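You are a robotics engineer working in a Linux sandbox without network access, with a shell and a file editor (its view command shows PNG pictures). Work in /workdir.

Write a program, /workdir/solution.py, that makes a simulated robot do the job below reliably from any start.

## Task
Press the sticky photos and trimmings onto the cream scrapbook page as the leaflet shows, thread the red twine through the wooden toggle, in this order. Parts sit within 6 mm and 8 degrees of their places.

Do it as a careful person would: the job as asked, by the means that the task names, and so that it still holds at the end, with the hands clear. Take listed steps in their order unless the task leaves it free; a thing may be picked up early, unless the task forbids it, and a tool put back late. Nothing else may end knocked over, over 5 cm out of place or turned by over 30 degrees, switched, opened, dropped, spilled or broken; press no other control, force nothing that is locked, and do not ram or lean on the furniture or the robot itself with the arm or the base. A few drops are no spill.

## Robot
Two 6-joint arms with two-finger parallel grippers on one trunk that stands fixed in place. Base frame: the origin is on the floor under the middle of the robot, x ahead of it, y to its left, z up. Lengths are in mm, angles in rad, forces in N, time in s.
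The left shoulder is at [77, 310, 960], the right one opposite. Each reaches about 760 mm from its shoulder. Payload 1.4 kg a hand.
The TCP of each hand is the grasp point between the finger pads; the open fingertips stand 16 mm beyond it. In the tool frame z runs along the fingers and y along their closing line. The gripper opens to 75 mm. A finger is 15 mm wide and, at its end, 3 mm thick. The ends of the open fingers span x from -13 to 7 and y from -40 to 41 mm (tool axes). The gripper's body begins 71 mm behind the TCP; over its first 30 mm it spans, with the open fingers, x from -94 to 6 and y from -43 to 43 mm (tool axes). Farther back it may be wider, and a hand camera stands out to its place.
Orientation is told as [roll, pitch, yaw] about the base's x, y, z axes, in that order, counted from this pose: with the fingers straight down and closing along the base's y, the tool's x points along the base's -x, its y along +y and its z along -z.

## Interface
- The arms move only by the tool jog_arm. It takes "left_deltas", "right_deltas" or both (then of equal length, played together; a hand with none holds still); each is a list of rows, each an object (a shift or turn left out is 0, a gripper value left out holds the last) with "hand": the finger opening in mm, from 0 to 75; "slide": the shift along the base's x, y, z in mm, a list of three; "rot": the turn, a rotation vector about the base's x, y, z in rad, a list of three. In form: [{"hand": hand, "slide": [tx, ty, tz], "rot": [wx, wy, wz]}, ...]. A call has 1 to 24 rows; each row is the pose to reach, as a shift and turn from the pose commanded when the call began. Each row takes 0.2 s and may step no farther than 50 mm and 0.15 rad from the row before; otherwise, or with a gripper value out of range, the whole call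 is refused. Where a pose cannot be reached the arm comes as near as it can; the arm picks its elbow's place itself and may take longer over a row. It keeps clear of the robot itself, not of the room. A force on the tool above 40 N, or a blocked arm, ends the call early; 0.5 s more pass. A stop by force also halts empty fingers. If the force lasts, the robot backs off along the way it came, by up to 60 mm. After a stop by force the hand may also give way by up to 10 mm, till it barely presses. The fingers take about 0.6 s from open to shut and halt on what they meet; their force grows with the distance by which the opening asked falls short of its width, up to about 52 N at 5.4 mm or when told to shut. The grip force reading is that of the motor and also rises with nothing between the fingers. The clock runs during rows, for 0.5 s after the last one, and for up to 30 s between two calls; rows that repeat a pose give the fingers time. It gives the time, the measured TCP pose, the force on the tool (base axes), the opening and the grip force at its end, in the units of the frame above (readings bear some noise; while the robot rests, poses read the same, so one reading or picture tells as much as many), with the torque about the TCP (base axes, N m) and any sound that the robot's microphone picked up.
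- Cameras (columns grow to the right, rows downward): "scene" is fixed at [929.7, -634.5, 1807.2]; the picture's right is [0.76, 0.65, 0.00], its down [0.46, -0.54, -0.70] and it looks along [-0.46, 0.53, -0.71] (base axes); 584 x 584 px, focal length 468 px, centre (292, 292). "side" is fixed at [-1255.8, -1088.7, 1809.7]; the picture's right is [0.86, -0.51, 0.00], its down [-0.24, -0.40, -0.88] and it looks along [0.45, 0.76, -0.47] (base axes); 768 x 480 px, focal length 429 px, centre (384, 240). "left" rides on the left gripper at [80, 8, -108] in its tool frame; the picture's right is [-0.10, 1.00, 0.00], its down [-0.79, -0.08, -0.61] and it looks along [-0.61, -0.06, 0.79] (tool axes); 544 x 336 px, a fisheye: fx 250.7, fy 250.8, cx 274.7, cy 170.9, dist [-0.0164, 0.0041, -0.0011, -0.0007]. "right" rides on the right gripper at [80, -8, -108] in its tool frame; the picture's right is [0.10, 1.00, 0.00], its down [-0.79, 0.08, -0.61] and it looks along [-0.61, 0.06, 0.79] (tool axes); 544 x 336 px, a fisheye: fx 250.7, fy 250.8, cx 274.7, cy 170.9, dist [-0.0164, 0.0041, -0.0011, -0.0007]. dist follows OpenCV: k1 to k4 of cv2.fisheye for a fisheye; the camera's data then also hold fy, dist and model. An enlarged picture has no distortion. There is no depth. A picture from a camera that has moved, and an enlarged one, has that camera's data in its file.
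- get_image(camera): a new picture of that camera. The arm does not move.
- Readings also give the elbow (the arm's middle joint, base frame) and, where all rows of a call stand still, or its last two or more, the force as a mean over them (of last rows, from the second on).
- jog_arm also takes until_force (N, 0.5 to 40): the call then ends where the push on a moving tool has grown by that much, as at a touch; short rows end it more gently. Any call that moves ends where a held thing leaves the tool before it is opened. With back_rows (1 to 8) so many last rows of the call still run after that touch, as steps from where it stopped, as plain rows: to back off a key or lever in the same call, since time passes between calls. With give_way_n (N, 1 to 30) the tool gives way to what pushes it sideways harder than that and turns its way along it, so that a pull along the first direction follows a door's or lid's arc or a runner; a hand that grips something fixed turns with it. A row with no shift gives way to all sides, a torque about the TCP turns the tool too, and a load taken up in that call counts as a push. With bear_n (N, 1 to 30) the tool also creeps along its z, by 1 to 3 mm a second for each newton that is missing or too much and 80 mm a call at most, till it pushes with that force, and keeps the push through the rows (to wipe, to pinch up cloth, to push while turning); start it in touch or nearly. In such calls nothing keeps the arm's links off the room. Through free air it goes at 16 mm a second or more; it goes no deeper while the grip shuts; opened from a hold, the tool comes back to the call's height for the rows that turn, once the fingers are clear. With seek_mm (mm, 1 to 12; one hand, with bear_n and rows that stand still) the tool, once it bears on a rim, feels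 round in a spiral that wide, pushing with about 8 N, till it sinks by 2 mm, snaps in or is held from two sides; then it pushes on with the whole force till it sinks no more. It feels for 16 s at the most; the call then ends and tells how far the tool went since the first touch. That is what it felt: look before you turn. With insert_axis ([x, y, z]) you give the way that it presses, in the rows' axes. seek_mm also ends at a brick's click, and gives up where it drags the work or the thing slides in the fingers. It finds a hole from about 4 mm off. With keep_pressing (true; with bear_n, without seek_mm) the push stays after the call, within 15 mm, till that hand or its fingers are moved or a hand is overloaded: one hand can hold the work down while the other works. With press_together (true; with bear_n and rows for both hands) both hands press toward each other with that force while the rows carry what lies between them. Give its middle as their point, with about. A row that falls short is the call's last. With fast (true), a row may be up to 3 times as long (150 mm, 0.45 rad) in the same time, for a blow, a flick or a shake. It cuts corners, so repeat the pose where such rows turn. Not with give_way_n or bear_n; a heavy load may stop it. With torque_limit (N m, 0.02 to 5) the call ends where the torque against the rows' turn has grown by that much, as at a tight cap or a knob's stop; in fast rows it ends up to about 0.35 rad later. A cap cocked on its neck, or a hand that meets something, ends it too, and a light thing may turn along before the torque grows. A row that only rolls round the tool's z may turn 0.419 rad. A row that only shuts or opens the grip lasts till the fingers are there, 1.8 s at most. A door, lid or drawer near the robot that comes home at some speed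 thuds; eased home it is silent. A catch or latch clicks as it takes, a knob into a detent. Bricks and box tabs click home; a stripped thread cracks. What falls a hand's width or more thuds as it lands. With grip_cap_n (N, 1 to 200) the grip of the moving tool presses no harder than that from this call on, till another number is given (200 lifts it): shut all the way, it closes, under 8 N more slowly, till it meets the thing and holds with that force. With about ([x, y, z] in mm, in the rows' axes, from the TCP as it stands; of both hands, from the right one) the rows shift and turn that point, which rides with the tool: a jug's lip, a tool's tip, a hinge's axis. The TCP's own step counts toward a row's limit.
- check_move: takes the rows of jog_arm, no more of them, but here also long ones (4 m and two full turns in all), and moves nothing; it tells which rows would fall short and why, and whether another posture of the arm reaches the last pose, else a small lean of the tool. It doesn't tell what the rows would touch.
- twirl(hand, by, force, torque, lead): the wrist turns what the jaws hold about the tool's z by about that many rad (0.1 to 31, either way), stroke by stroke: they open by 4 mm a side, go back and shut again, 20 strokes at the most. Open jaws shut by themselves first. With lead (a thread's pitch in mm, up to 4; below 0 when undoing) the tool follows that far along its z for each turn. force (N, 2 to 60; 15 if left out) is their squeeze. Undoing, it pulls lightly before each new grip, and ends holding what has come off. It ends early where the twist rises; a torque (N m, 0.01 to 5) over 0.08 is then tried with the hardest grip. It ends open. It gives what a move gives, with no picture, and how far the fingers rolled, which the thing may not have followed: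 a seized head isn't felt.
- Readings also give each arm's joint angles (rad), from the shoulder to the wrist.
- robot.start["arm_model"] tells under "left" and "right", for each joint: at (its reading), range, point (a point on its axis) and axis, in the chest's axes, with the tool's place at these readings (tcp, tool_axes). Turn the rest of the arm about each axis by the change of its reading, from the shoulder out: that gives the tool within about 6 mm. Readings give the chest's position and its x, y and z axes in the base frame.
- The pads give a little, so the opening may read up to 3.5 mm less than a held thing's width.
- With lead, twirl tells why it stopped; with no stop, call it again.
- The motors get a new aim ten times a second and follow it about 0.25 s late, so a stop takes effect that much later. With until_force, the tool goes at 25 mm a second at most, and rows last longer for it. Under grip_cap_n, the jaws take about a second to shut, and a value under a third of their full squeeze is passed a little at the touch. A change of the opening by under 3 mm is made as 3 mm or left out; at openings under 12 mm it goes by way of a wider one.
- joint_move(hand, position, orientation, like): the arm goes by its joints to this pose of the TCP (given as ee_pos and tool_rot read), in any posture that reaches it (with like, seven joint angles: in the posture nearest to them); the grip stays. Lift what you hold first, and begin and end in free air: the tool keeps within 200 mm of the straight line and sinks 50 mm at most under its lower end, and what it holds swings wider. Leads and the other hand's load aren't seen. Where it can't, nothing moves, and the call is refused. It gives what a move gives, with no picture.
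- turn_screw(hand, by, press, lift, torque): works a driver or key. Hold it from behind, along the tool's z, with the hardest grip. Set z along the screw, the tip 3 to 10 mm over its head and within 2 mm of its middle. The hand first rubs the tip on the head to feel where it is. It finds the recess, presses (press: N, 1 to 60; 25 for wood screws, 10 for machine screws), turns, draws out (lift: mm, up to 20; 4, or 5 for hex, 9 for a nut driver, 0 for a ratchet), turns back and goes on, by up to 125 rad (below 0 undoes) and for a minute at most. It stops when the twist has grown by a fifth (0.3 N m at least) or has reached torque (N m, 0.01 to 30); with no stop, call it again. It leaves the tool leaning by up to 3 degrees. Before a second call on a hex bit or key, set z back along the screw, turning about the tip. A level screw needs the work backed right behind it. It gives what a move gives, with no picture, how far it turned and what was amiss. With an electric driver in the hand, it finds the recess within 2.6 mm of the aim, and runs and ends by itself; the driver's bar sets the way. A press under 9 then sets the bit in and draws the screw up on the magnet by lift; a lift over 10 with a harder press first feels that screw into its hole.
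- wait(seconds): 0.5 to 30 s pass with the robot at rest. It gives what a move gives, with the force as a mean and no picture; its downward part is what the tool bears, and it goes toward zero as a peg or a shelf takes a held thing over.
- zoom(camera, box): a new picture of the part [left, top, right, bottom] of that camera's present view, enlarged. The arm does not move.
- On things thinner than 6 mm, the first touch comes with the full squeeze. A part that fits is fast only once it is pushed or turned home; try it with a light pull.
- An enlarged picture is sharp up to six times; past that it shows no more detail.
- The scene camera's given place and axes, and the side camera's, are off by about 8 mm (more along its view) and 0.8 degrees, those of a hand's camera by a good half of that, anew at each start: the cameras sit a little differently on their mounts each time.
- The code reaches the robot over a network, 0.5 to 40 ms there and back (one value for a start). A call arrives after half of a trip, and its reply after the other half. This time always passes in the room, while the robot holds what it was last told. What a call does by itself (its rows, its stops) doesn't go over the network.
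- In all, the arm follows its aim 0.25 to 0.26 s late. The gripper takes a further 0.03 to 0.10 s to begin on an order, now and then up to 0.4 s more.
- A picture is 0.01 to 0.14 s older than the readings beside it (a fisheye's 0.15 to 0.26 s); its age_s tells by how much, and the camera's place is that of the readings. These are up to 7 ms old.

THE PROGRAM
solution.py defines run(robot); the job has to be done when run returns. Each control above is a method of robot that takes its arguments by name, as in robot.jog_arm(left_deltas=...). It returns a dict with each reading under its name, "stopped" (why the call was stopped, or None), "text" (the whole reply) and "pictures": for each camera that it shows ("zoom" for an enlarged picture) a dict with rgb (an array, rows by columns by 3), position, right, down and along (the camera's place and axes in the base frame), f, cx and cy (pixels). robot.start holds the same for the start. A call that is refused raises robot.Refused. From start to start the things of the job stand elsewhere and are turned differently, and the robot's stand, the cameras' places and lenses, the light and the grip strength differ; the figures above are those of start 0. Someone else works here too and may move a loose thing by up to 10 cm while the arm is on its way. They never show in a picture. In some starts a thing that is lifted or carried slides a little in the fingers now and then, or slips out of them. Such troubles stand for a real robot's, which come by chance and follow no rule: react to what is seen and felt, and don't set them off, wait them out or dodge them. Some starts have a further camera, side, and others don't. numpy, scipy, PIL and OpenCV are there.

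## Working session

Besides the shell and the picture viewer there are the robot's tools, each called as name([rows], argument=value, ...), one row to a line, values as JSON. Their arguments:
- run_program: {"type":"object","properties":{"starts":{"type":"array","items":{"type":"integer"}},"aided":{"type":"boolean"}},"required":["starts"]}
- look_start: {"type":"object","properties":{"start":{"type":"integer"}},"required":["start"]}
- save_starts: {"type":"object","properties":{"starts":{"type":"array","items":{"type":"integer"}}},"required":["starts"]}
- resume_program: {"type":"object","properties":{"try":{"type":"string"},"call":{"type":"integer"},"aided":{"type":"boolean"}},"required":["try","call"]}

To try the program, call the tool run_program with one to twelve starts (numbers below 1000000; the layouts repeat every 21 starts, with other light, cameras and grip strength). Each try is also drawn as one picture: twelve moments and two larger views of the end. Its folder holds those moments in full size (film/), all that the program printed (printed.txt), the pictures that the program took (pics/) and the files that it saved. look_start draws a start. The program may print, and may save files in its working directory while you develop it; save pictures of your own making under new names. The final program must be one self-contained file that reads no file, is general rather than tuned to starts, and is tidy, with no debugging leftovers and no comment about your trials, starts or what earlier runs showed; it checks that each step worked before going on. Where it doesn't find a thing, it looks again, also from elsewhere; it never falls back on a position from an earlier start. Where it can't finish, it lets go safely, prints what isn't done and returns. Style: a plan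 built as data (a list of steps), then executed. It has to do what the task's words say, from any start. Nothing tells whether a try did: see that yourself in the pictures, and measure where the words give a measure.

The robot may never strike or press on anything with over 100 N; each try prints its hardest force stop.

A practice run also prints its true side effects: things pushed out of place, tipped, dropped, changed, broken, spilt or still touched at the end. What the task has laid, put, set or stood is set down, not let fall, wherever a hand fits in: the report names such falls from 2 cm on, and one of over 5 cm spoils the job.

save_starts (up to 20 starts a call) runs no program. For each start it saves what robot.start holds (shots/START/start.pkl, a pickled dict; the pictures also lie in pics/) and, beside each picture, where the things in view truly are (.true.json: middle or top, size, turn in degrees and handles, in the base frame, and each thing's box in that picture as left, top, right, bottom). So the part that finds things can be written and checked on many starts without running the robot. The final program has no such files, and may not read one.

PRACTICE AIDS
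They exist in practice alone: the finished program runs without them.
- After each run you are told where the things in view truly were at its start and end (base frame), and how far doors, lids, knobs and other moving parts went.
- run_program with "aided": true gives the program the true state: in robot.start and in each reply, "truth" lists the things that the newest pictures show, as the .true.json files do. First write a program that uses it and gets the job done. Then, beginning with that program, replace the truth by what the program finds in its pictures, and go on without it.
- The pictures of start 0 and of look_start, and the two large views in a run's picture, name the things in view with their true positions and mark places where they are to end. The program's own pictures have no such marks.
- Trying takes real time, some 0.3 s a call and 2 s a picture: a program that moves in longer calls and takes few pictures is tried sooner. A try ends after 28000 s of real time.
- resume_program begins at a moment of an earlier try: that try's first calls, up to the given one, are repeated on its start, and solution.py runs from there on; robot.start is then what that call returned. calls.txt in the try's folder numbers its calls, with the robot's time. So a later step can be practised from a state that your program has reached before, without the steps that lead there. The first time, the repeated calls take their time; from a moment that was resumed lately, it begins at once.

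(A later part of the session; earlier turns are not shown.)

View /workdir/pics/scenes0.png

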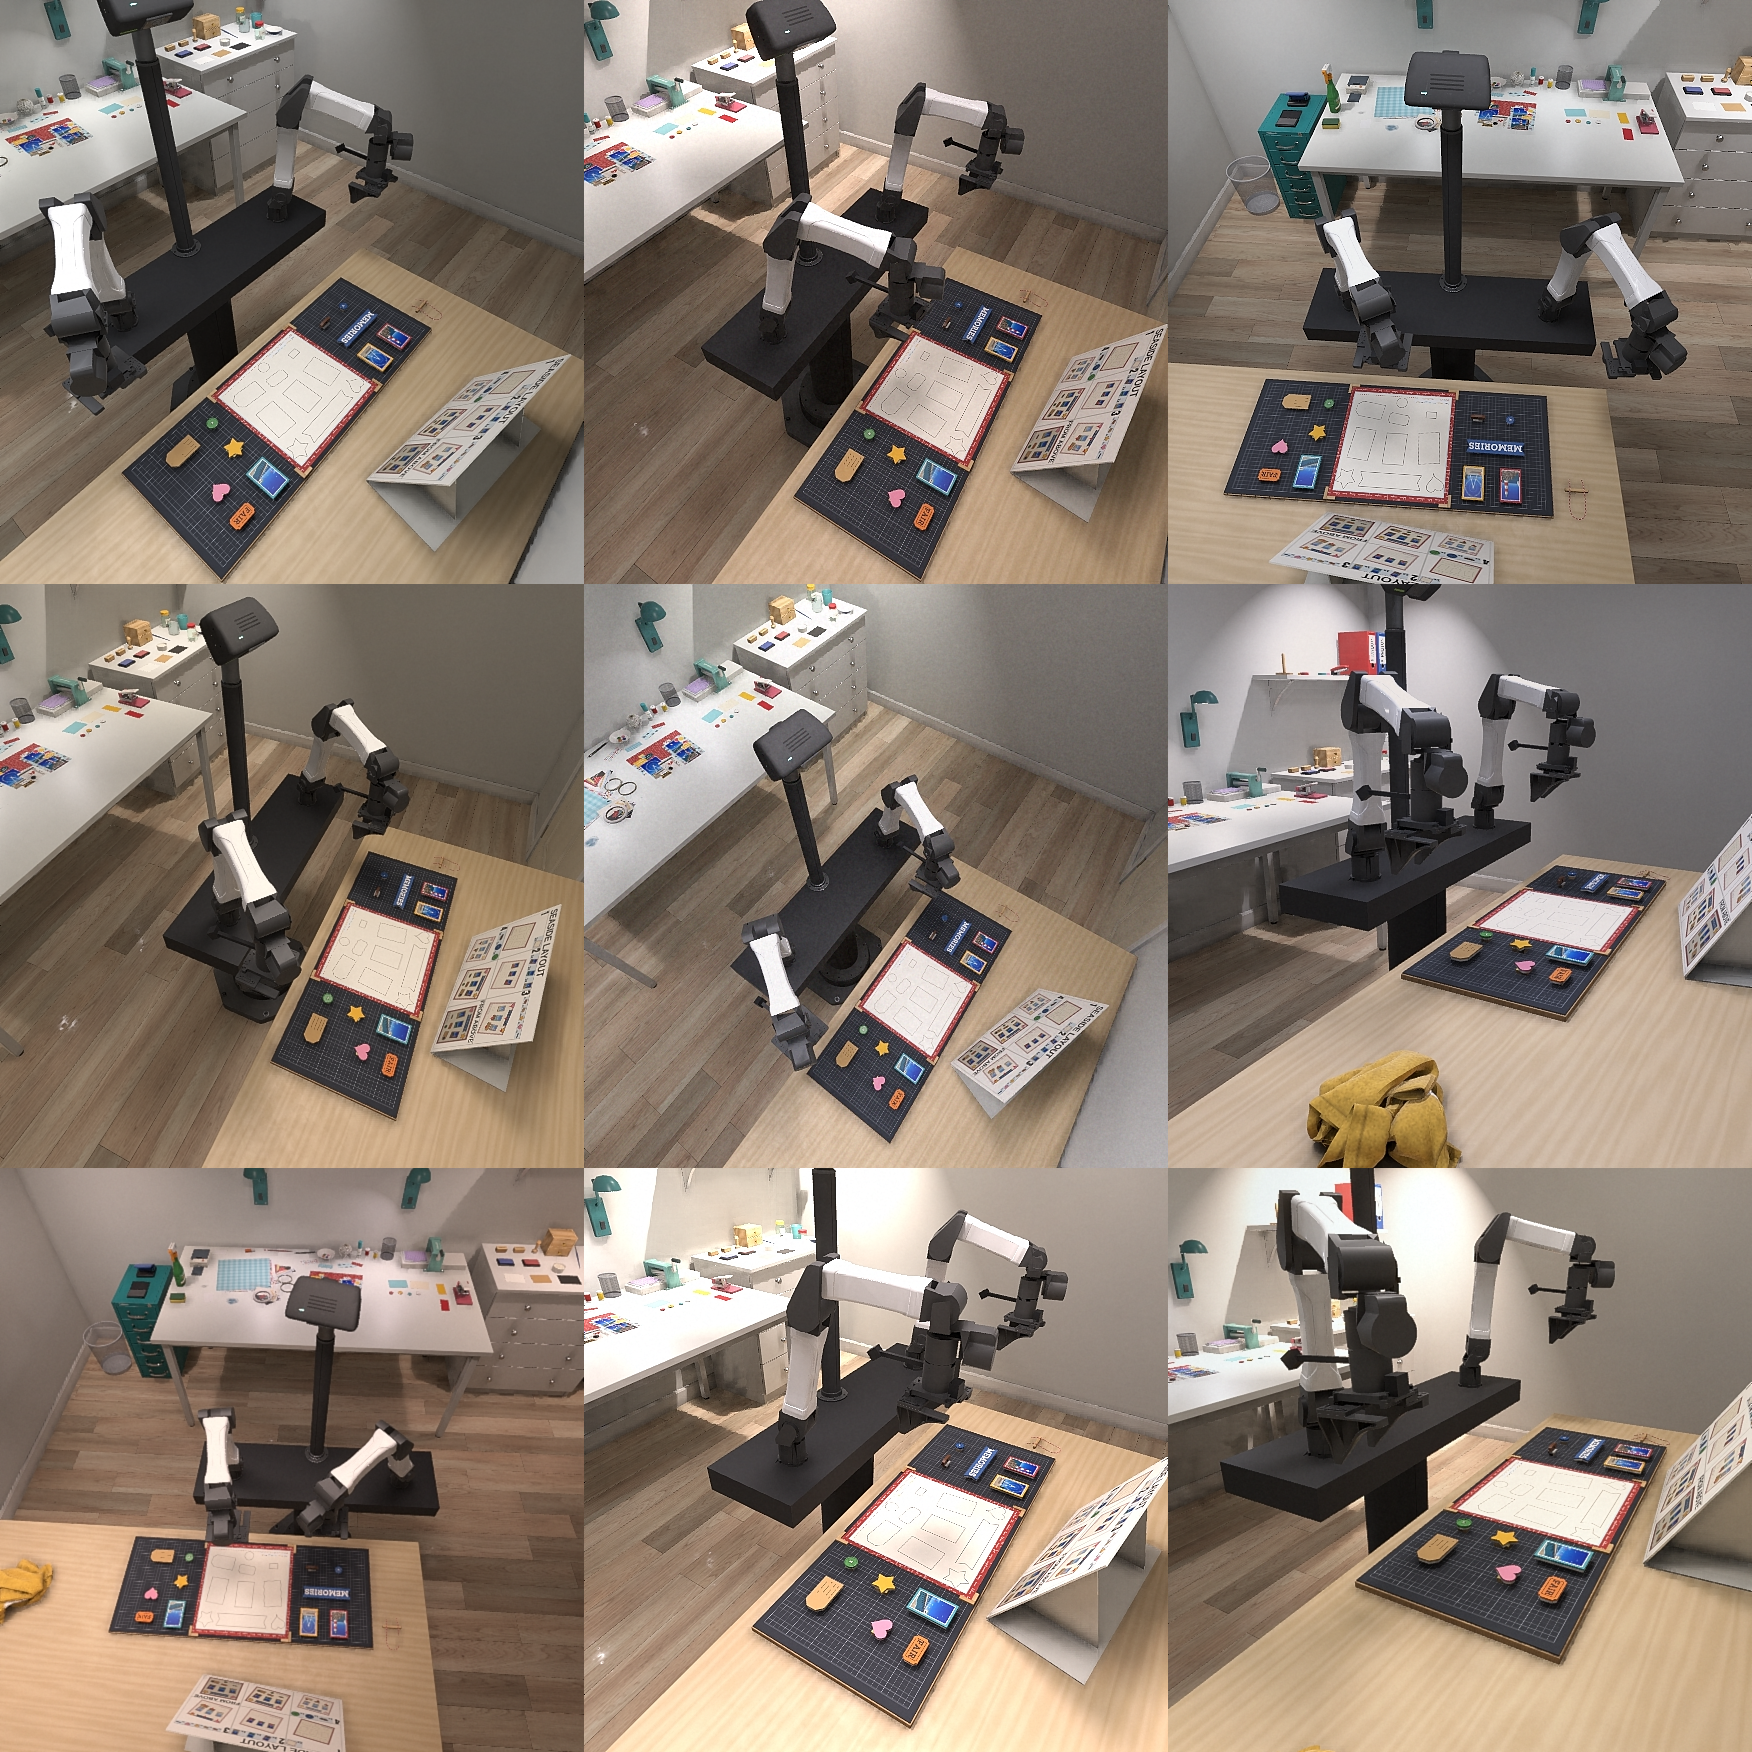

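```bash
cd /workdir; cat > solution.py <<'EOF'
import numpy as np, pickle
from scipy.spatial.transform import Rotation as Rot
def proj(c,p):
    d=np.array(p,float)-c['position']
    z=d@c['along']
    return np.array([c['cx']+c['f']*(d@c['right'])/z, c['cy']+c['f']*(d@c['down'])/z])
def run(robot):
    s=robot.start
    print(s.keys())
    print(s.get('truth'))
    c=s['pictures']['scene']
    T={t['name']:t for t in s['truth']} if isinstance(s['truth'],list) else {t['name']:t for t in s['truth']['things']}
    tg=np.array(T['wooden toggle']['centre'])
    page=tg+[75,-220,-16]
    for p,h in ((tg,25),(T['red twine']['centre'],40),(page,90),(page+[0,0,0],50),(page+[300,0,100],110)):
        u=proj(c,p)
        r=robot.zoom(camera='scene',box=[int(max(0,u[0]-h)),int(max(0,u[1]-h)),int(min(584,u[0]+h)),int(min(584,u[1]+h))])
        print(r['text']); print({k:(v if k!='rgb' else v.shape) for k,v in r['pictures']['zoom'].items()})
    def go(hand,cur,tgt,rot=(0,0,0)):
        d=np.array(tgt,float)-cur
        n=int(max(np.linalg.norm(d)/40,np.linalg.norm(rot)/0.12))+1
        rows=[{'slide':list(d*(i+1)/n),'rot':list(np.array(rot)*(i+1)/n)} for i in range(n)]
        r=robot.jog_arm(**{hand+'_deltas':rows})
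        print(r['text']); print(r.keys(), r['pictures'].keys())
        return r
    r=go('right',np.array(s['right_ee_pos']),page+[60,0,220],(0,-0.6,0))
    r=robot.get_image(camera='right')
    print(r['text'])
    r=robot.zoom(camera='right',box=[100,20,450,300])
    print(r['text']); print({k:(v if k!='rgb' else v.shape) for k,v in r['pictures']['zoom'].items()})
    r=go('left',np.array(s['left_ee_pos']),np.array(T['red twine']['centre'])+[0,0,80])
    r=robot.get_image(camera='left')
    r=robot.zoom(camera='left',box=[200,80,360,240])
    r=go('left',np.array(r['left_ee_pos']),tg+[20,0,70])
    r=robot.get_image(camera='left')
    r=robot.zoom(camera='left',box=[200,40,360,200])
EOF
```

```text
(no output)
```

run_program(starts=[0], aided=true)

```text
start 0: the program crashed; ended at 5 s after 11 calls; force stops 0; side effects: none; picture: runs/003_start0/film.png
truly, at the start (base frame, mm): big wheel photo middle [595.0, 95.0, 766.0], turned -90.0 degrees; pier photo middle [595.0, -335.0, 766.0], turned -90.0 degrees; lighthouse photo middle [595.0, 190.0, 766.0], turned -90.0 degrees; title banner middle [500.0, 150.0, 766.0], turned -90.0 degrees; journaling tag middle [405.0, -420.0, 766.0], turned -90.0 degrees; fair ticket middle [610.0, -430.0, 766.0], turned -90.0 degrees; pink heart middle [534.0, -425.0, 766.0], turned -90.0 degrees; yellow star middle [493.0, -335.0, 766.0], turned -90.0 degrees; stitched green button middle [405.0, -325.0, 766.0], turned -90.0 degrees; stitched blue button middle [420.0, 190.0, 766.0], turned -90.0 degrees; wooden toggle middle [420.0, 100.0, 772.0], turned -90.0 degrees; red twine middle [612.0, 362.0, 745.0]
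truly, at the end (base frame, mm): big wheel photo middle [595.0, 95.0, 766.0], turned -90.0 degrees; pier photo middle [595.0, -335.0, 766.0], turned -90.0 degrees; lighthouse photo middle [595.0, 190.0, 766.0], turned -90.0 degrees; title banner middle [500.0, 150.0, 766.0], turned -90.0 degrees; journaling tag middle [405.0, -420.0, 766.0], turned -90.0 degrees; fair ticket middle [610.0, -430.0, 766.0], turned -90.0 degrees; pink heart middle [534.0, -425.0, 766.0], turned -90.0 degrees; yellow star middle [493.0, -335.0, 766.0], turned -90.0 degrees; stitched green button middle [405.0, -325.0, 766.0], turned -90.0 degrees; stitched blue button middle [420.0, 190.0, 766.0], turned -90.0 degrees; wooden toggle middle [420.0, 100.0, 772.0], turned -90.0 degrees; red twine middle [612.0, 362.0, 745.0]; scrapbook page middle [495.0, -120.0, 755.0], turned -90.0 degrees; black project board middle [495.0, -120.0, 751.0], turned -90.0 degrees; page leaflet middle [889.0, 4.0, 873.0], turned -99.0 degrees
, 'left_torque', 'left_gripper_width', 'left_grip_force', 'left_joint angles', 'left_elbow', 'right_ee_pos', 'right_tool_rot', 'right_wrist_force', 'right_torque', 'right_gripper_width', 'right_grip_force', 'right_joint angles', 'right_elbow', "right joints allow a turn about the tool's z of", 'chest position', 'chest axes', 'truth', 'pictures']) dict_keys([])
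taken
1.06 times; it has an f, cx and cy of its own
{'position': array([ 427.2, -129. , 1022.5]), 'right': array([-0.0776,  0.9957, -0.0522]), 'down': array([0.3055, 0.0735, 0.9493]), 'along': array([ 0.949 ,  0.0577, -0.31  ]), 'f': 266.1, 'cx': 271.2, 'cy': 294.2, 'age_s': 0.188, 'rgb': (544, 544, 3)}
t: 5.2
left_ee_pos: [524.3, 386.4, 861.5]
left_tool_rot: [0.007, -0.002, 0.0]
left_wrist_force: [-2.5, 0.3, -0.8]
left_torque: [-0.04, 0.0, -0.02]
left_gripper_width: 75.0
left_grip_force: 0.1
left_joint angles: [-0.166, 1.216, 0.0, 0.393, 1.529, 1.576, -0.168]
left_elbow: [323.8, 344.0, 1051.0]
left hand out of reach, approached as far as the arm can: row 8 (row 8: joint 4 at its end (1 is at the shoulder); short by 20.0 mm and 0.0 rad)
right_ee_pos: [554.5, -121.4, 979.6]
right_tool_rot: [0.004, -0.6, -0.005]
right_wrist_force: [-2.1, -0.9, -0.8]
right_torque: [0.05, -0.02, -0.01]
right_gripper_width: 75.0
right_grip_force: 0.1
right_joint angles: [0.387, 0.661, 0.0, 1.005, 0.908, 1.785, 0.328]
right_elbow: [228.8, -231.1, 1168.0]
left joints allow a turn about the tool's z of: [1.92, -2.269]
chest position: [-0.1, 0.0, 959.8]
chest axes: [[1.0, -0.0001, 0.0], [0.0001, 1.0, 0.0], [0.0, 0.0, 1.0]]
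dict_keys(['stopped', 'text', 't', 'left_ee_pos', 'left_tool_rot', 'left_wrist_force', 'left_torque', 'left_gripper_width', 'left_grip_force', 'left_joint angles', 'left_elbow', 'left hand out of reach, approached as far as the arm can', 'right_ee_pos', 'right_tool_rot', 'right_wrist_force', 'right_torque', 'right_gripper_width', 'right_grip_force', 'right_joint angles', 'right_elbow', "left joints allow a turn about the tool's z of", 'chest position', 'chest axes', 'truth', 'pictures']) dict_keys([])
Traceback (most recent call last):
  File "solution.py", line 34, in run
    r=go('left',np.array(r['left_ee_pos']),tg+[20,0,70])
                         ~^^^^^^^^^^^^^^^
KeyError: 'left_ee_pos'
```

```bash
cd /workdir; ls -R runs/003_start0; cat runs/003_start0/calls.txt; cut -c1-400 runs/003_start0/printed.txt | head -60
```

```text
runs/003_start0:
calls.txt
film
film.png
pics
printed.txt
solution.py

runs/003_start0/film:
00_0s.png
01_0s.png
02_0s.png
03_5s.png
04_5s.png
05_5s.png
06_5s.png
07_5s.png
08_5s.png
09_5s.png
10_5s.png
11_5s.png

runs/003_start0/pics:
000_left.json
000_left.png
000_right.json
000_right.png
000_scene.json
000_scene.png
000_side.json
000_side.png
001_zoom.json
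001_zoom.png
002_zoom.json
002_zoom.png
003_zoom.json
003_zoom.png
004_zoom.json
004_zoom.png
005_zoom.json
005_zoom.png
007_right.json
007_right.png
008_zoom.json
008_zoom.png
011_left.json
011_left.png
012_zoom.json
012_zoom.png
1 0.1 s zoom
2 0.1 s zoom
3 0.1 s zoom
4 0.1 s zoom
5 0.1 s zoom
6 3.0 s jog_arm
7 3.0 s get_image
8 3.0 s zoom
9 5.2 s jog_arm
10 5.2 s get_image
11 5.2 s zoom
dict_keys(['stopped', 'text', 't', 'left_ee_pos', 'left_tool_rot', 'left_wrist_force', 'left_torque', 'left_gripper_width', 'left_grip_force', 'left_joint angles', 'left_elbow', 'right_ee_pos', 'right_tool_rot', 'right_wrist_force', 'right_torque', 'right_gripper_width', 'right_grip_force', 'right_joint angles', 'right_elbow', 'chest position', 'chest axes', 'truth', 'pictures', 'arm_model'])
[{'name': 'big wheel photo', 'centre': [595.0, 95.0, 766.0], 'size': [54.0, 82.0, 7.0], 'yaw': -90.0, 'tilt': 0, 'foot_top_z': [762.0, 769.0]}, {'name': 'pier photo', 'centre': [595.0, -335.0, 766.0], 'size': [54.0, 82.0, 7.0], 'yaw': -90.0, 'tilt': 0, 'foot_top_z': [762.0, 769.0]}, {'name': 'lighthouse photo', 'centre': [595.0, 190.0, 766.0], 'size': [54.0, 82.0, 7.0], 'yaw': -90.0, 'tilt': 0, 'f
11.68 times; it has an f, cx and cy of its own
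{'position': array([ 929.7, -634.5, 1807.2]), 'right': array([0.7613, 0.6484, 0.    ]), 'down': array([ 0.462 , -0.5423, -0.7018]), 'along': array([-0.455 ,  0.5342, -0.7124]), 'f': 5468.6, 'cx': -58.4, 'cy': -70.1, 'age_s': 0.117, 'rgb': (584, 584, 3)}
7.30 times; it has an f, cx and cy of its own
{'position': array([ 929.7, -634.5, 1807.2]), 'right': array([0.7613, 0.6484, 0.    ]), 'down': array([ 0.462 , -0.5423, -0.7018]), 'along': array([-0.455 ,  0.5342, -0.7124]), 'f': 3417.9, 'cx': -671.6, 'cy': 153.3, 'age_s': 0.114, 'rgb': (584, 584, 3)}
3.24 times; it has an f, cx and cy of its own
{'position': array([ 929.7, -634.5, 1807.2]), 'right': array([0.7613, 0.6484, 0.    ]), 'down': array([ 0.462 , -0.5423, -0.7018]), 'along': array([-0.455 ,  0.5342, -0.7124]), 'f': 1519.1, 'cx': 288.8, 'cy': -26.0, 'age_s': 0.09, 'rgb': (584, 584, 3)}
5.84 times; it has an f, cx and cy of its own
{'position': array([ 929.7, -634.5, 1807.2]), 'right': array([0.7613, 0.6484, 0.    ]), 'down': array([ 0.462 , -0.5423, -0.7018]), 'along': array([-0.455 ,  0.5342, -0.7124]), 'f': 2734.3, 'cx': 286.2, 'cy': -280.3, 'age_s': 0.1, 'rgb': (584, 584, 3)}
2.65 times; it has an f, cx and cy of its own
{'position': array([ 929.7, -634.5, 1807.2]), 'right': array([0.7613, 0.6484, 0.    ]), 'down': array([ 0.462 , -0.5423, -0.7018]), 'along': array([-0.455 ,  0.5342, -0.7124]), 'f': 1242.9, 'cx': 10.6, 'cy': -106.2, 'age_s': 0.11, 'rgb': (584, 584, 3)}
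t: 3.0
left_ee_pos: [268.7, 455.0, 963.9]
left_tool_rot: [0.009, 0.009, 0.002]
left_wrist_force: [-0.4, 0.2, -0.5]
left_torque: [-0.01, -0.03, -0.02]
left_gripper_width: 75.0
left_grip_force: 0.0
left_joint angles: [-0.543, 0.098, 0.0, 1.787, 1.258, 1.583, -0.541]
left_elbow: [98.9, 324.1, 1223.1]
right_ee_pos: [554.4, -121.8, 979.3]
right_tool_rot: [0.004, -0.6, -0.005]
right_wrist_force: [-4.1, -0.7, -1.5]
right_torque: [0.04, 0.0, 0.03]
right_gripper_width: 75.0
right_grip_force: 0.1
right_joint angles: [0.387, 0.663, 0.0, 1.007, 0.908, 1.785, 0.328]
right_elbow: [228.8, -231.1, 1168.0]
right joints allow a turn about the tool's z of: [1.745, -2.443]
chest position: [-0.1, 0.0, 959.8]
chest axes: [[1.0, 0.0, 0.0], [0.0, 1.0, 0.0], [0.0, 0.0, 1.0]]
dict_keys(['stopped', 'text', 't', 'left_ee_pos', 'left_tool_rot', 'left_wrist_force', 'left_torque', 'left_gripper_width', 'left_grip_force', 'left_joint angles', 'left_elbow', 'right_ee_pos', 'right_tool_rot', 'right_wrist_force', 'right_torque', 'right_gripper_width', 'right_grip_force', 'right_joint angles', 'right_elbow', "right joints allow a turn about the tool's z of", 'chest position', 'c
taken
1.06 times; it has an f, cx and cy of its own
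{'position': array([ 427.2, -129. , 1022.5]), 'right': array([-0.0776,  0.9957, -0.0522]), 'down': array([0.3055, 0.0735, 0.9493]), 'along': array([ 0.949 ,  0.0577, -0.31  ]), 'f': 266.1, 'cx': 271.2, 'cy': 294.2, 'age_s': 0.188, 'rgb': (544, 544, 3)}
t: 5.2
left_ee_pos: [524.3, 386.4, 861.5]
left_tool_rot: [0.007, -0.002, 0.0]
left_wrist_force: [-2.5, 0.3, -0.8]
left_torque: [-0.04, 0.0, -0.02]
left_gripper_width: 75.0
left_grip_force: 0.1
left_joint angles: [-0.166, 1.216, 0.0, 0.393, 1.529, 1.576, -0.168]
left_elbow: [323.8, 344.0, 1051.0]
left hand out of reach, approached as far as the arm can: row 8 (row 8: joint 4 at its end (1 is at the shoulder); short by 20.0 mm and 0.0 rad)
right_ee_pos: [554.5, -121.4, 979.6]
right_tool_rot: [0.004, -0.6, -0.005]
right_wrist_force: [-2.1, -0.9, -0.8]
right_torque: [0.05, -0.02, -0.01]
right_gripper_width: 75.0
right_grip_force: 0.1
right_joint angles: [0.387, 0.661, 0.0, 1.005, 0.908, 1.785, 0.328]
right_elbow: [228.8, -231.1, 1168.0]
left joints allow a turn about the tool's z of: [1.92, -2.269]
chest position: [-0.1, 0.0, 959.8]
chest axes: [[1.0, -0.0001, 0.0], [0.0001, 1.0, 0.0], [0.0, 0.0, 1.0]]
dict_keys(['stopped', 'text', 't', 'left_ee_pos', 'left_tool_rot', 'left_wrist_force', 'left_torque', 'left_gripper_width', 'left_grip_force', 'left_joint angles', 'left_elbow', 'left hand out of reach, approached as far as the arm can', 'right_ee_pos', 'right_tool_rot', 'right_wrist_force', 'right_torque', 'right_gripper_width', 'right_grip_force', 'right_joint angles', 'right_elbow', "left joint
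Traceback (most recent call last):
```

View /workdir/runs/003_start0/film.png

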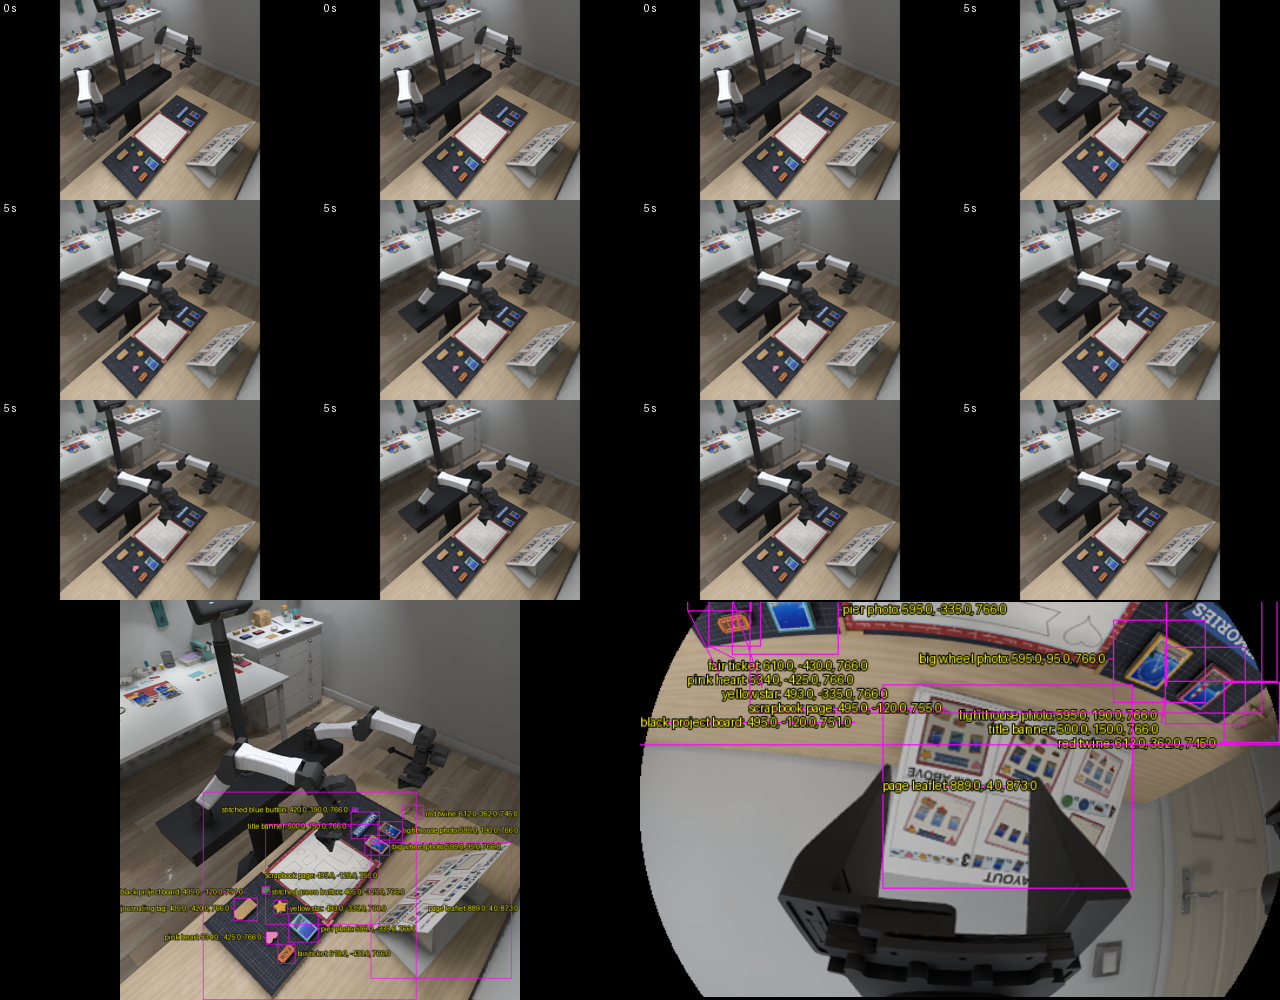

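```bash
cd /workdir; python3 -c "
from PIL import Image
p='runs/003_start0/pics/'
W=Image.new('RGB',(584*3,584*2))
for i,n in enumerate(['001_zoom','002_zoom','003_zoom','005_zoom','008_zoom','012_zoom']):
    im=Image.open(p+n+'.png')
    if n=='008_zoom': im=im.rotate(180)
    W.paste(im,((i%3)*584,(i//3)*584))
W.save('pics/m1.png')
"
```

```text
(no output)
```

View /workdir/pics/m1.png

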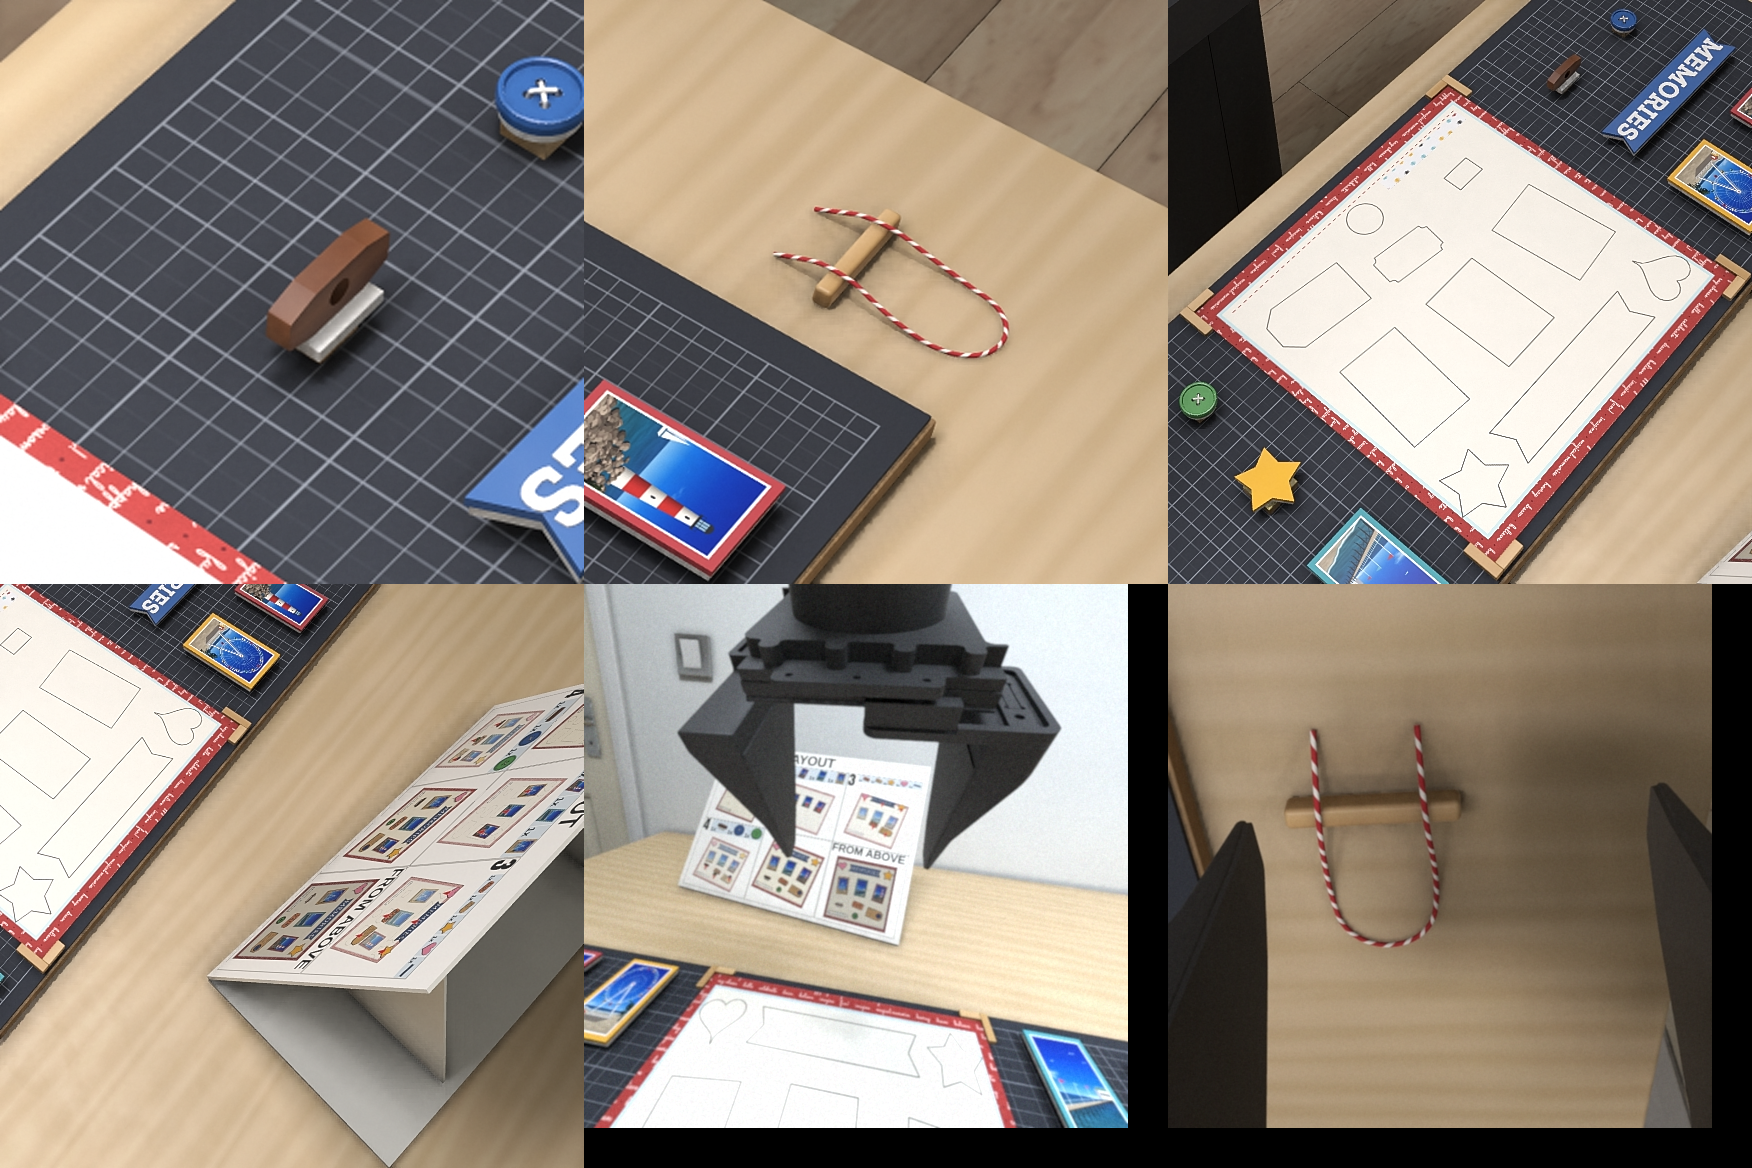

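```bash
cd /workdir; mkdir -p dev; cat > dev/kin.py <<'EOF'
import numpy as np
from scipy.spatial.transform import Rotation as Rot
R_DOWN=np.diag([-1.,1.,-1.])
def rv(v): return Rot.from_rotvec(v).as_matrix()
def tool_R(rpy): return Rot.from_euler('xyz',rpy).as_matrix()@R_DOWN
class Kin:
    def __init__(s,start,hand):
        m=start['arm_model'][hand]
        s.idx=[i for i,r in enumerate(m['range']) if r[1]>r[0]]
        C=np.array(start['chest axes']).T; c=np.array(start['chest position'])
        s.at=np.array(m['at'])[s.idx]; s.rng=np.array(m['range'])[s.idx]
        s.pt=np.array(m['point'])[s.idx]@C.T+c; s.ax=np.array(m['axis'])[s.idx]@C.T
        s.ax/=np.linalg.norm(s.ax,axis=1)[:,None]
        s.tcp=C@m['tcp']+c; s.R=C@np.array(m['tool_axes']).T
    def fk(s,q,jac=False):
        R=np.eye(3);t=np.zeros(3);P=[];A=[]
        for a,p,d in zip(s.ax,s.pt,q-s.at):
            P.append(R@p+t);A.append(R@a)
            Q=rv(a*d); t=R@(p-Q@p)+t; R=R@Q
        p=R@s.tcp+t; R=R@s.R
        if jac:
            A=np.array(A);P=np.array(P)
            return p,R,np.vstack([np.cross(A,p-P).T,A.T]),P
        return p,R
    def ik(s,p,R,q=None):
        q=(s.at if q is None else q).copy()
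        for i in range(60):
            pp,RR,J,_=s.fk(q,True)
            e=np.r_[p-pp,200*Rot.from_matrix(R@RR.T).as_rotvec()]
            if np.linalg.norm(e)<0.05: break
            J[3:]*=200
            d=np.linalg.solve(J.T@J+25*np.eye(6),J.T@e)
            d*=min(1,0.4/np.abs(d).max())
            q=np.clip(q+d,s.rng[:,0],s.rng[:,1])
        return q,np.linalg.norm(e),np.minimum(q-s.rng[:,0],s.rng[:,1]-q)
EOF
python3 -c "
import sys;sys.path.insert(0,'dev')
from kin import *
import pickle
s=pickle.load(open('shots/0/start.pkl','rb'))
k=Kin(s,'right')
print(k.fk(np.array([0.387, 0.661, 1.005, 0.908, 1.785, 0.328])),tool_R([0.004,-0.6,-0.005]))
for z in (775,800,850,900):
  for t in (0,5,10,15,20,25,30,40,50,60):
    R=rv([0,-np.radians(t),0])@R_DOWN
    ok=[r for r in range(200,800,5) if (lambda o:o[1]<0.2 and o[2].min()>0.03)(k.ik(np.array([60+r,-300,z]),R))]
    print(z,t,ok[0],ok[-1])
"
cat > solution.py <<'EOF'
import numpy as np, pickle
from scipy.spatial.transform import Rotation as Rot
R_DOWN=np.diag([-1.,1.,-1.])
def rv(v): return Rot.from_rotvec(v).as_matrix()
def tool_R(rpy): return Rot.from_euler('xyz',rpy).as_matrix()@R_DOWN
def run(robot):
    s=robot.start
    T={t['name']:t for t in s['truth']}
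    tg=np.array(T['wooden toggle']['centre'])
    page=tg+[75,-220,-16]
    st={h:(np.array(s[h+'_ee_pos']),tool_R(s[h+'_tool_rot'])) for h in('left','right')}
    def go(hand,tgt,pitch=0,yaw=0,w=75):
        p,R=st[hand]
        Rt=rv([0,0,yaw])@rv([0,-pitch,0])@R_DOWN
        d=np.array(tgt,float)-p; rot=Rot.from_matrix(Rt@R.T).as_rotvec()
        n=int(max(np.linalg.norm(d)/40,np.linalg.norm(rot)/0.12))+1
        rows=[{'hand':w,'slide':list(d*(i+1)/n),'rot':list(np.array(rot)*(i+1)/n)} for i in range(n)]
        r=robot.jog_arm(**{hand+'_deltas':rows})
        st[hand]=(np.array(tgt,float),Rt)
        print(tgt,r[hand+'_ee_pos'],r[hand+'_tool_rot'],r['stopped'],[k for k in r if 'reach' in k])
    go('right',[640,-20,1120],0.75,0.0)
    r=robot.get_image(camera='right')
    for b in ([150,0,400,170],[190,30,280,120],[240,30,330,120],[290,30,380,120],[190,70,280,160],[240,70,330,160],[290,70,380,160]):
        robot.zoom(camera='right',box=b)
EOF
```

```text
(array([ 554.51978016, -121.49256142,  980.25464781]), array([[-0.82396779,  0.00222982,  0.56669423],
       [ 0.00376948,  0.99998293,  0.00158798],
       [-0.56665391,  0.00347949, -0.82390746]])) [[-0.8253253   0.0027414   0.5646509 ]
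 [ 0.00412666  0.99999079  0.00117676]
 [-0.56464247  0.00330133 -0.82532901]]
775 0 200 485
775 5 200 510
775 10 200 530
775 15 200 550
775 20 200 570
775 25 200 595
775 30 200 615
775 40 230 655
775 50 270 690
775 60 300 720
800 0 200 485
800 5 200 505
800 10 200 525
800 15 200 545
800 20 200 570
800 25 200 590
800 30 200 610
800 40 220 650
800 50 265 690
800 60 300 720
850 0 200 470
850 5 200 495
850 10 200 515
850 15 200 535
850 20 200 560
850 25 200 580
850 30 200 600
850 40 200 645
850 50 225 685
850 60 285 720
900 0 200 450
900 5 200 475
900 10 200 500
900 15 200 520
900 20 200 540
900 25 200 565
900 30 200 585
900 40 200 630
900 50 200 675
900 60 200 710
```

run_program(starts=[0], aided=true)

```text
start 0: the program ran to its end; ended at 3 s after 9 calls; force stops 0; side effects: none; picture: runs/004_start0/film.png
truly, at the start (base frame, mm): big wheel photo middle [595.0, 95.0, 766.0], turned -90.0 degrees; pier photo middle [595.0, -335.0, 766.0], turned -90.0 degrees; lighthouse photo middle [595.0, 190.0, 766.0], turned -90.0 degrees; title banner middle [500.0, 150.0, 766.0], turned -90.0 degrees; journaling tag middle [405.0, -420.0, 766.0], turned -90.0 degrees; fair ticket middle [610.0, -430.0, 766.0], turned -90.0 degrees; pink heart middle [534.0, -425.0, 766.0], turned -90.0 degrees; yellow star middle [493.0, -335.0, 766.0], turned -90.0 degrees; stitched green button middle [405.0, -325.0, 766.0], turned -90.0 degrees; stitched blue button middle [420.0, 190.0, 766.0], turned -90.0 degrees; wooden toggle middle [420.0, 100.0, 772.0], turned -90.0 degrees; red twine middle [612.0, 362.0, 745.0]
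truly, at the end (base frame, mm): big wheel photo middle [595.0, 95.0, 766.0], turned -90.0 degrees; pier photo middle [595.0, -335.0, 766.0], turned -90.0 degrees; lighthouse photo middle [595.0, 190.0, 766.0], turned -90.0 degrees; title banner middle [500.0, 150.0, 766.0], turned -90.0 degrees; journaling tag middle [405.0, -420.0, 766.0], turned -90.0 degrees; fair ticket middle [610.0, -430.0, 766.0], turned -90.0 degrees; pink heart middle [534.0, -425.0, 766.0], turned -90.0 degrees; yellow star middle [493.0, -335.0, 766.0], turned -90.0 degrees; stitched green button middle [405.0, -325.0, 766.0], turned -90.0 degrees; stitched blue button middle [420.0, 190.0, 766.0], turned -90.0 degrees; wooden toggle middle [420.0, 100.0, 772.0], turned -90.0 degrees; red twine middle [612.0, 362.0, 745.0]; scrapbook page middle [495.0, -120.0, 755.0], turned -90.0 degrees; black project board middle [495.0, -120.0, 751.0], turned -90.0 degrees
[640, -20, 1120] [523.5, -157.8, 1075.8] [0.005, -0.536, 0.002] None ['right hand out of reach, approached as far as the arm can']
```

```bash
cd /workdir; cat > dev/base.py <<'EOF'
import pickle, cv2
def zoom_box(c,pts):
    uv=project(c,np.array(pts,float))
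    lo,hi=uv.min(0),uv.max(0)
    H,W=c['rgb'].shape[:2]
    return [int(max(0,lo[0])),int(max(0,lo[1])),int(min(W,hi[0])),int(min(H,hi[1]))]
def project(c,P):
    d=(np.atleast_2d(P)-c['position'])@np.array([c['right'],c['down'],c['along']]).T
    if c.get('model')=='fisheye':
        r=np.hypot(d[:,0],d[:,1]); th=np.arctan2(r,d[:,2]); k=c['dist']
        s=th*(1+k[0]*th**2+k[1]*th**4+k[2]*th**6+k[3]*th**8)/np.maximum(r,1e-9)
        return np.c_[c['cx']+c['f']*s*d[:,0],c['cy']+c['fy']*s*d[:,1]]
    return np.c_[c['cx']+c['f']*d[:,0]/d[:,2],c['cy']+c['f']*d[:,1]/d[:,2]]
def ori(pitch=0,yaw=0,roll=0):
    return rv([0,0,np.radians(yaw)])@rv([0,-np.radians(pitch),0])@rv([np.radians(roll),0,0])@R_DOWN
class Ex:
    def __init__(s,robot):
        s.r=robot; st=robot.start
        s.st={h:(np.array(st[h+'_ee_pos']),tool_R(st[h+'_tool_rot'])) for h in('left','right')}
        s.last=st; s.log=[]
    def go(s,hand,tgt,Rt=None,w=None,step=40,hold=0,**kw):
        p,R=s.st[hand]
        if Rt is None: Rt=R
        d=np.array(tgt,float)-p; rot=Rot.from_matrix(Rt@R.T).as_rotvec()
        n=int(max(np.linalg.norm(d)/step,np.linalg.norm(rot)/0.12))+1
        rows=[{'slide':list(d*min(1,(i+1)/n)),'rot':list(np.array(rot)*min(1,(i+1)/n))} for i in range(n+hold)]
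        if w is not None:
            for r in rows: r['hand']=w
        r=s.r.jog_arm(**{hand+'_deltas':rows},**kw)
        s.st[hand]=(np.array(tgt,float),Rt); s.last=r
        print(np.round(tgt,1),r[hand+'_ee_pos'],r[hand+'_tool_rot'],r[hand+'_wrist_force'],r[hand+'_gripper_width'],r[hand+'_grip_force'],r['stopped'],[(k,r[k]) for k in r if 'reach' in k or 'sound' in k])
        return r
    def pic(s,cam,box=None,tag=''):
        r=s.r.get_image(camera=cam) if box is None else s.r.zoom(camera=cam,box=box)
        p=r['pictures'][cam if box is None else 'zoom']
        s.log.append(dict(tag=tag,cam=cam,box=box,pic=p,read={k:v for k,v in s.last.items() if k not in('pictures','arm_model')}))
        return p
    def save(s,n='log.pkl'):
        pickle.dump(s.log,open(n,'wb'))
EOF
cat > dev/e1.py <<'EOF'
def run(robot):
    e=Ex(robot); s=robot.start
    T={t['name']:t for t in s['truth']}
    tg=np.array(T['wooden toggle']['centre'])
    page=tg+[75,-220,-16]
    e.go('right',[560,-150,1050],ori(50,10))
    e.go('right',[690,-60,1060],ori(72,5))
    c=e.pic('right')
    L=np.array([870,4,873.])
    for dz in (-60,40):
        for dy in (110,0,-110):
            p=L+[dz*0.5+dy*0.15,dy,dz]
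            e.pic('right',zoom_box(c,[p+[40,70,70],p-[40,70,70]]))
    e.go('right',[560,-150,1000],ori(40,10))
    for x,y in ((0,0),):
        e.go('right',page+[-110,0,170],ori(-15,0))
        c=e.pic('right',tag='page')
        e.pic('right',[130,0,400,200],tag='page')
    e.save()
EOF
cat dev/kin.py dev/base.py dev/e1.py > solution.py
```

```text
(no output)
```

run_program(starts=[0], aided=true)

```text
start 0: the program crashed; ended at 4 s after 6 calls; force stops 0; side effects: none; picture: runs/005_start0/film.png
truly, at the start (base frame, mm): big wheel photo middle [595.0, 95.0, 766.0], turned -90.0 degrees; pier photo middle [595.0, -335.0, 766.0], turned -90.0 degrees; lighthouse photo middle [595.0, 190.0, 766.0], turned -90.0 degrees; title banner middle [500.0, 150.0, 766.0], turned -90.0 degrees; journaling tag middle [405.0, -420.0, 766.0], turned -90.0 degrees; fair ticket middle [610.0, -430.0, 766.0], turned -90.0 degrees; pink heart middle [534.0, -425.0, 766.0], turned -90.0 degrees; yellow star middle [493.0, -335.0, 766.0], turned -90.0 degrees; stitched green button middle [405.0, -325.0, 766.0], turned -90.0 degrees; stitched blue button middle [420.0, 190.0, 766.0], turned -90.0 degrees; wooden toggle middle [420.0, 100.0, 772.0], turned -90.0 degrees; red twine middle [612.0, 362.0, 745.0]
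truly, at the end (base frame, mm): big wheel photo middle [595.0, 95.0, 766.0], turned -90.0 degrees; pier photo middle [595.0, -335.0, 766.0], turned -90.0 degrees; lighthouse photo middle [595.0, 190.0, 766.0], turned -90.0 degrees; title banner middle [500.0, 150.0, 766.0], turned -90.0 degrees; journaling tag middle [405.0, -420.0, 766.0], turned -90.0 degrees; fair ticket middle [610.0, -430.0, 766.0], turned -90.0 degrees; pink heart middle [534.0, -425.0, 766.0], turned -90.0 degrees; yellow star middle [493.0, -335.0, 766.0], turned -90.0 degrees; stitched green button middle [405.0, -325.0, 766.0], turned -90.0 degrees; stitched blue button middle [420.0, 190.0, 766.0], turned -90.0 degrees; wooden toggle middle [420.0, 100.0, 772.0], turned -90.0 degrees; red twine middle [612.0, 362.0, 745.0]; page leaflet middle [889.0, 4.0, 873.0], turned -99.0 degrees; scrapbook page middle [495.0, -120.0, 755.0], turned -90.0 degrees; black project board middle [495.0, -120.0, 751.0], turned -90.0 degrees
[ 560 -150 1050] [555.8, -152.5, 1049.7] [0.002, -0.864, 0.182] [-3.5, -0.2, -1.5] 75.0 0.1 None []
[ 690  -60 1060] [687.4, -61.6, 1061.5] [0.017, -1.253, 0.073] [-3.6, -2.7, -2.3] 75.0 0.2 None []
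Traceback (most recent call last):
  File "solution.py", line 87, in run
    e.pic('right',zoom_box(c,[p+[40,70,70],p-[40,70,70]]))
    ~~~~~^^^^^^^^^^^^^^^^^^^^^^^^^^^^^^^^^^^^^^^^^^^^^^^^^
  File "solution.py", line 69, in pic
    r=s.r.get_image(camera=cam) if box is None else s.r.zoom(camera=cam,box=box)
                                                    ~~~~~~~~^^^^^^^^^^^^^^^^^^^^
Refused: -16 is not a number from 0 to 336
```

```bash
cd /workdir; python3 -c "
from PIL import Image
import glob
fs=sorted(glob.glob('runs/005_start0/pics/00[1-9]*.png'));print(fs)
W=Image.new('RGB',(544*3,544))
for i,f in enumerate(fs[:3]): W.paste(Image.open(f).rotate(180),(i*544,0))
W.save('pics/m2.png')
"
```

```text
['runs/005_start0/pics/003_right.png', 'runs/005_start0/pics/004_zoom.png', 'runs/005_start0/pics/005_zoom.png']
```

View /workdir/pics/m2.png

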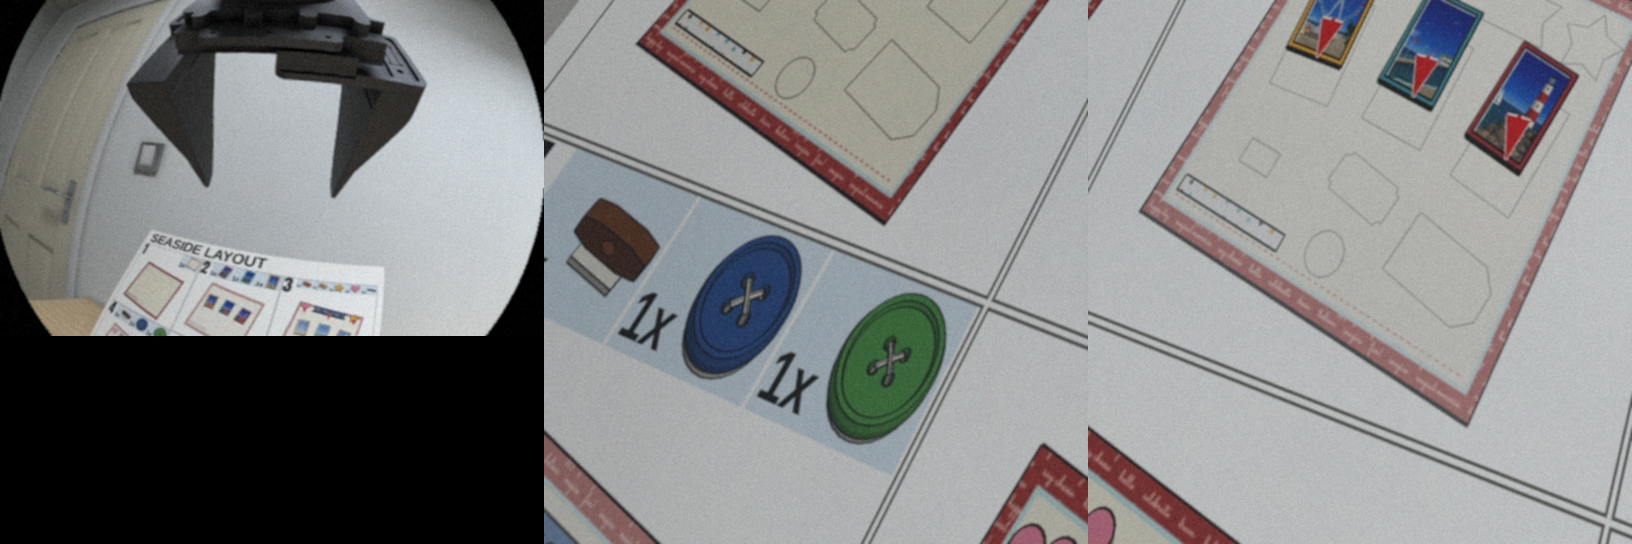

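```bash
cd /workdir; cat > dev/e1.py <<'EOF'
def run(robot):
    e=Ex(robot); s=robot.start
    T={t['name']:t for t in s['truth']}
    tg=np.array(T['wooden toggle']['centre'])
    page=tg+[75,-220,-16]
    e.go('right',[560,-150,1000],ori(50,10))
    e.go('right',[690,-90,1000],ori(58,10))
    c=e.pic('right')
    L=np.array([880,4,873.])
    e.pic('right',zoom_box(c,[L+[-90,-170,-130],L+[90,170,130],L+[-90,170,-130],L+[90,-170,130]]))
    for dz in (-60,50):
        for dy in (110,0,-110):
            p=L+[dz*0.55+dy*0.15,dy,dz]
            e.pic('right',zoom_box(c,[p+[35,65,60],p-[35,65,60]]))
    e.go('right',[560,-150,1000],ori(40,10))
    for x,y in ((0,0),):
        e.go('right',page+[-10,-30,190],ori(10,0))
        c=e.pic('right',tag='page')
        e.pic('right',[130,0,400,200],tag='page')
    e.save()
EOF
cat dev/kin.py dev/base.py dev/e1.py > solution.py
cat > dev/mont.py <<'EOF'
import sys,glob
from PIL import Image,ImageDraw
# usage: mont.py out cols size rot files...
out,cols,size,rot=sys.argv[1],int(sys.argv[2]),int(sys.argv[3]),int(sys.argv[4])
fs=sys.argv[5:]
rows=(len(fs)+cols-1)//cols
W=Image.new('RGB',(cols*size,rows*size))
for i,f in enumerate(fs):
    im=Image.open(f).convert('RGB').rotate(rot)
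    k=size/max(im.size); im=im.resize((int(im.size[0]*k),int(im.size[1]*k)),Image.LANCZOS)
    ImageDraw.Draw(im).text((3,3),f.split('/')[-1][:-4],fill=(255,255,0))
    W.paste(im,((i%cols)*size,(i//cols)*size))
W.save(out)
EOF
```

```text
(no output)
```

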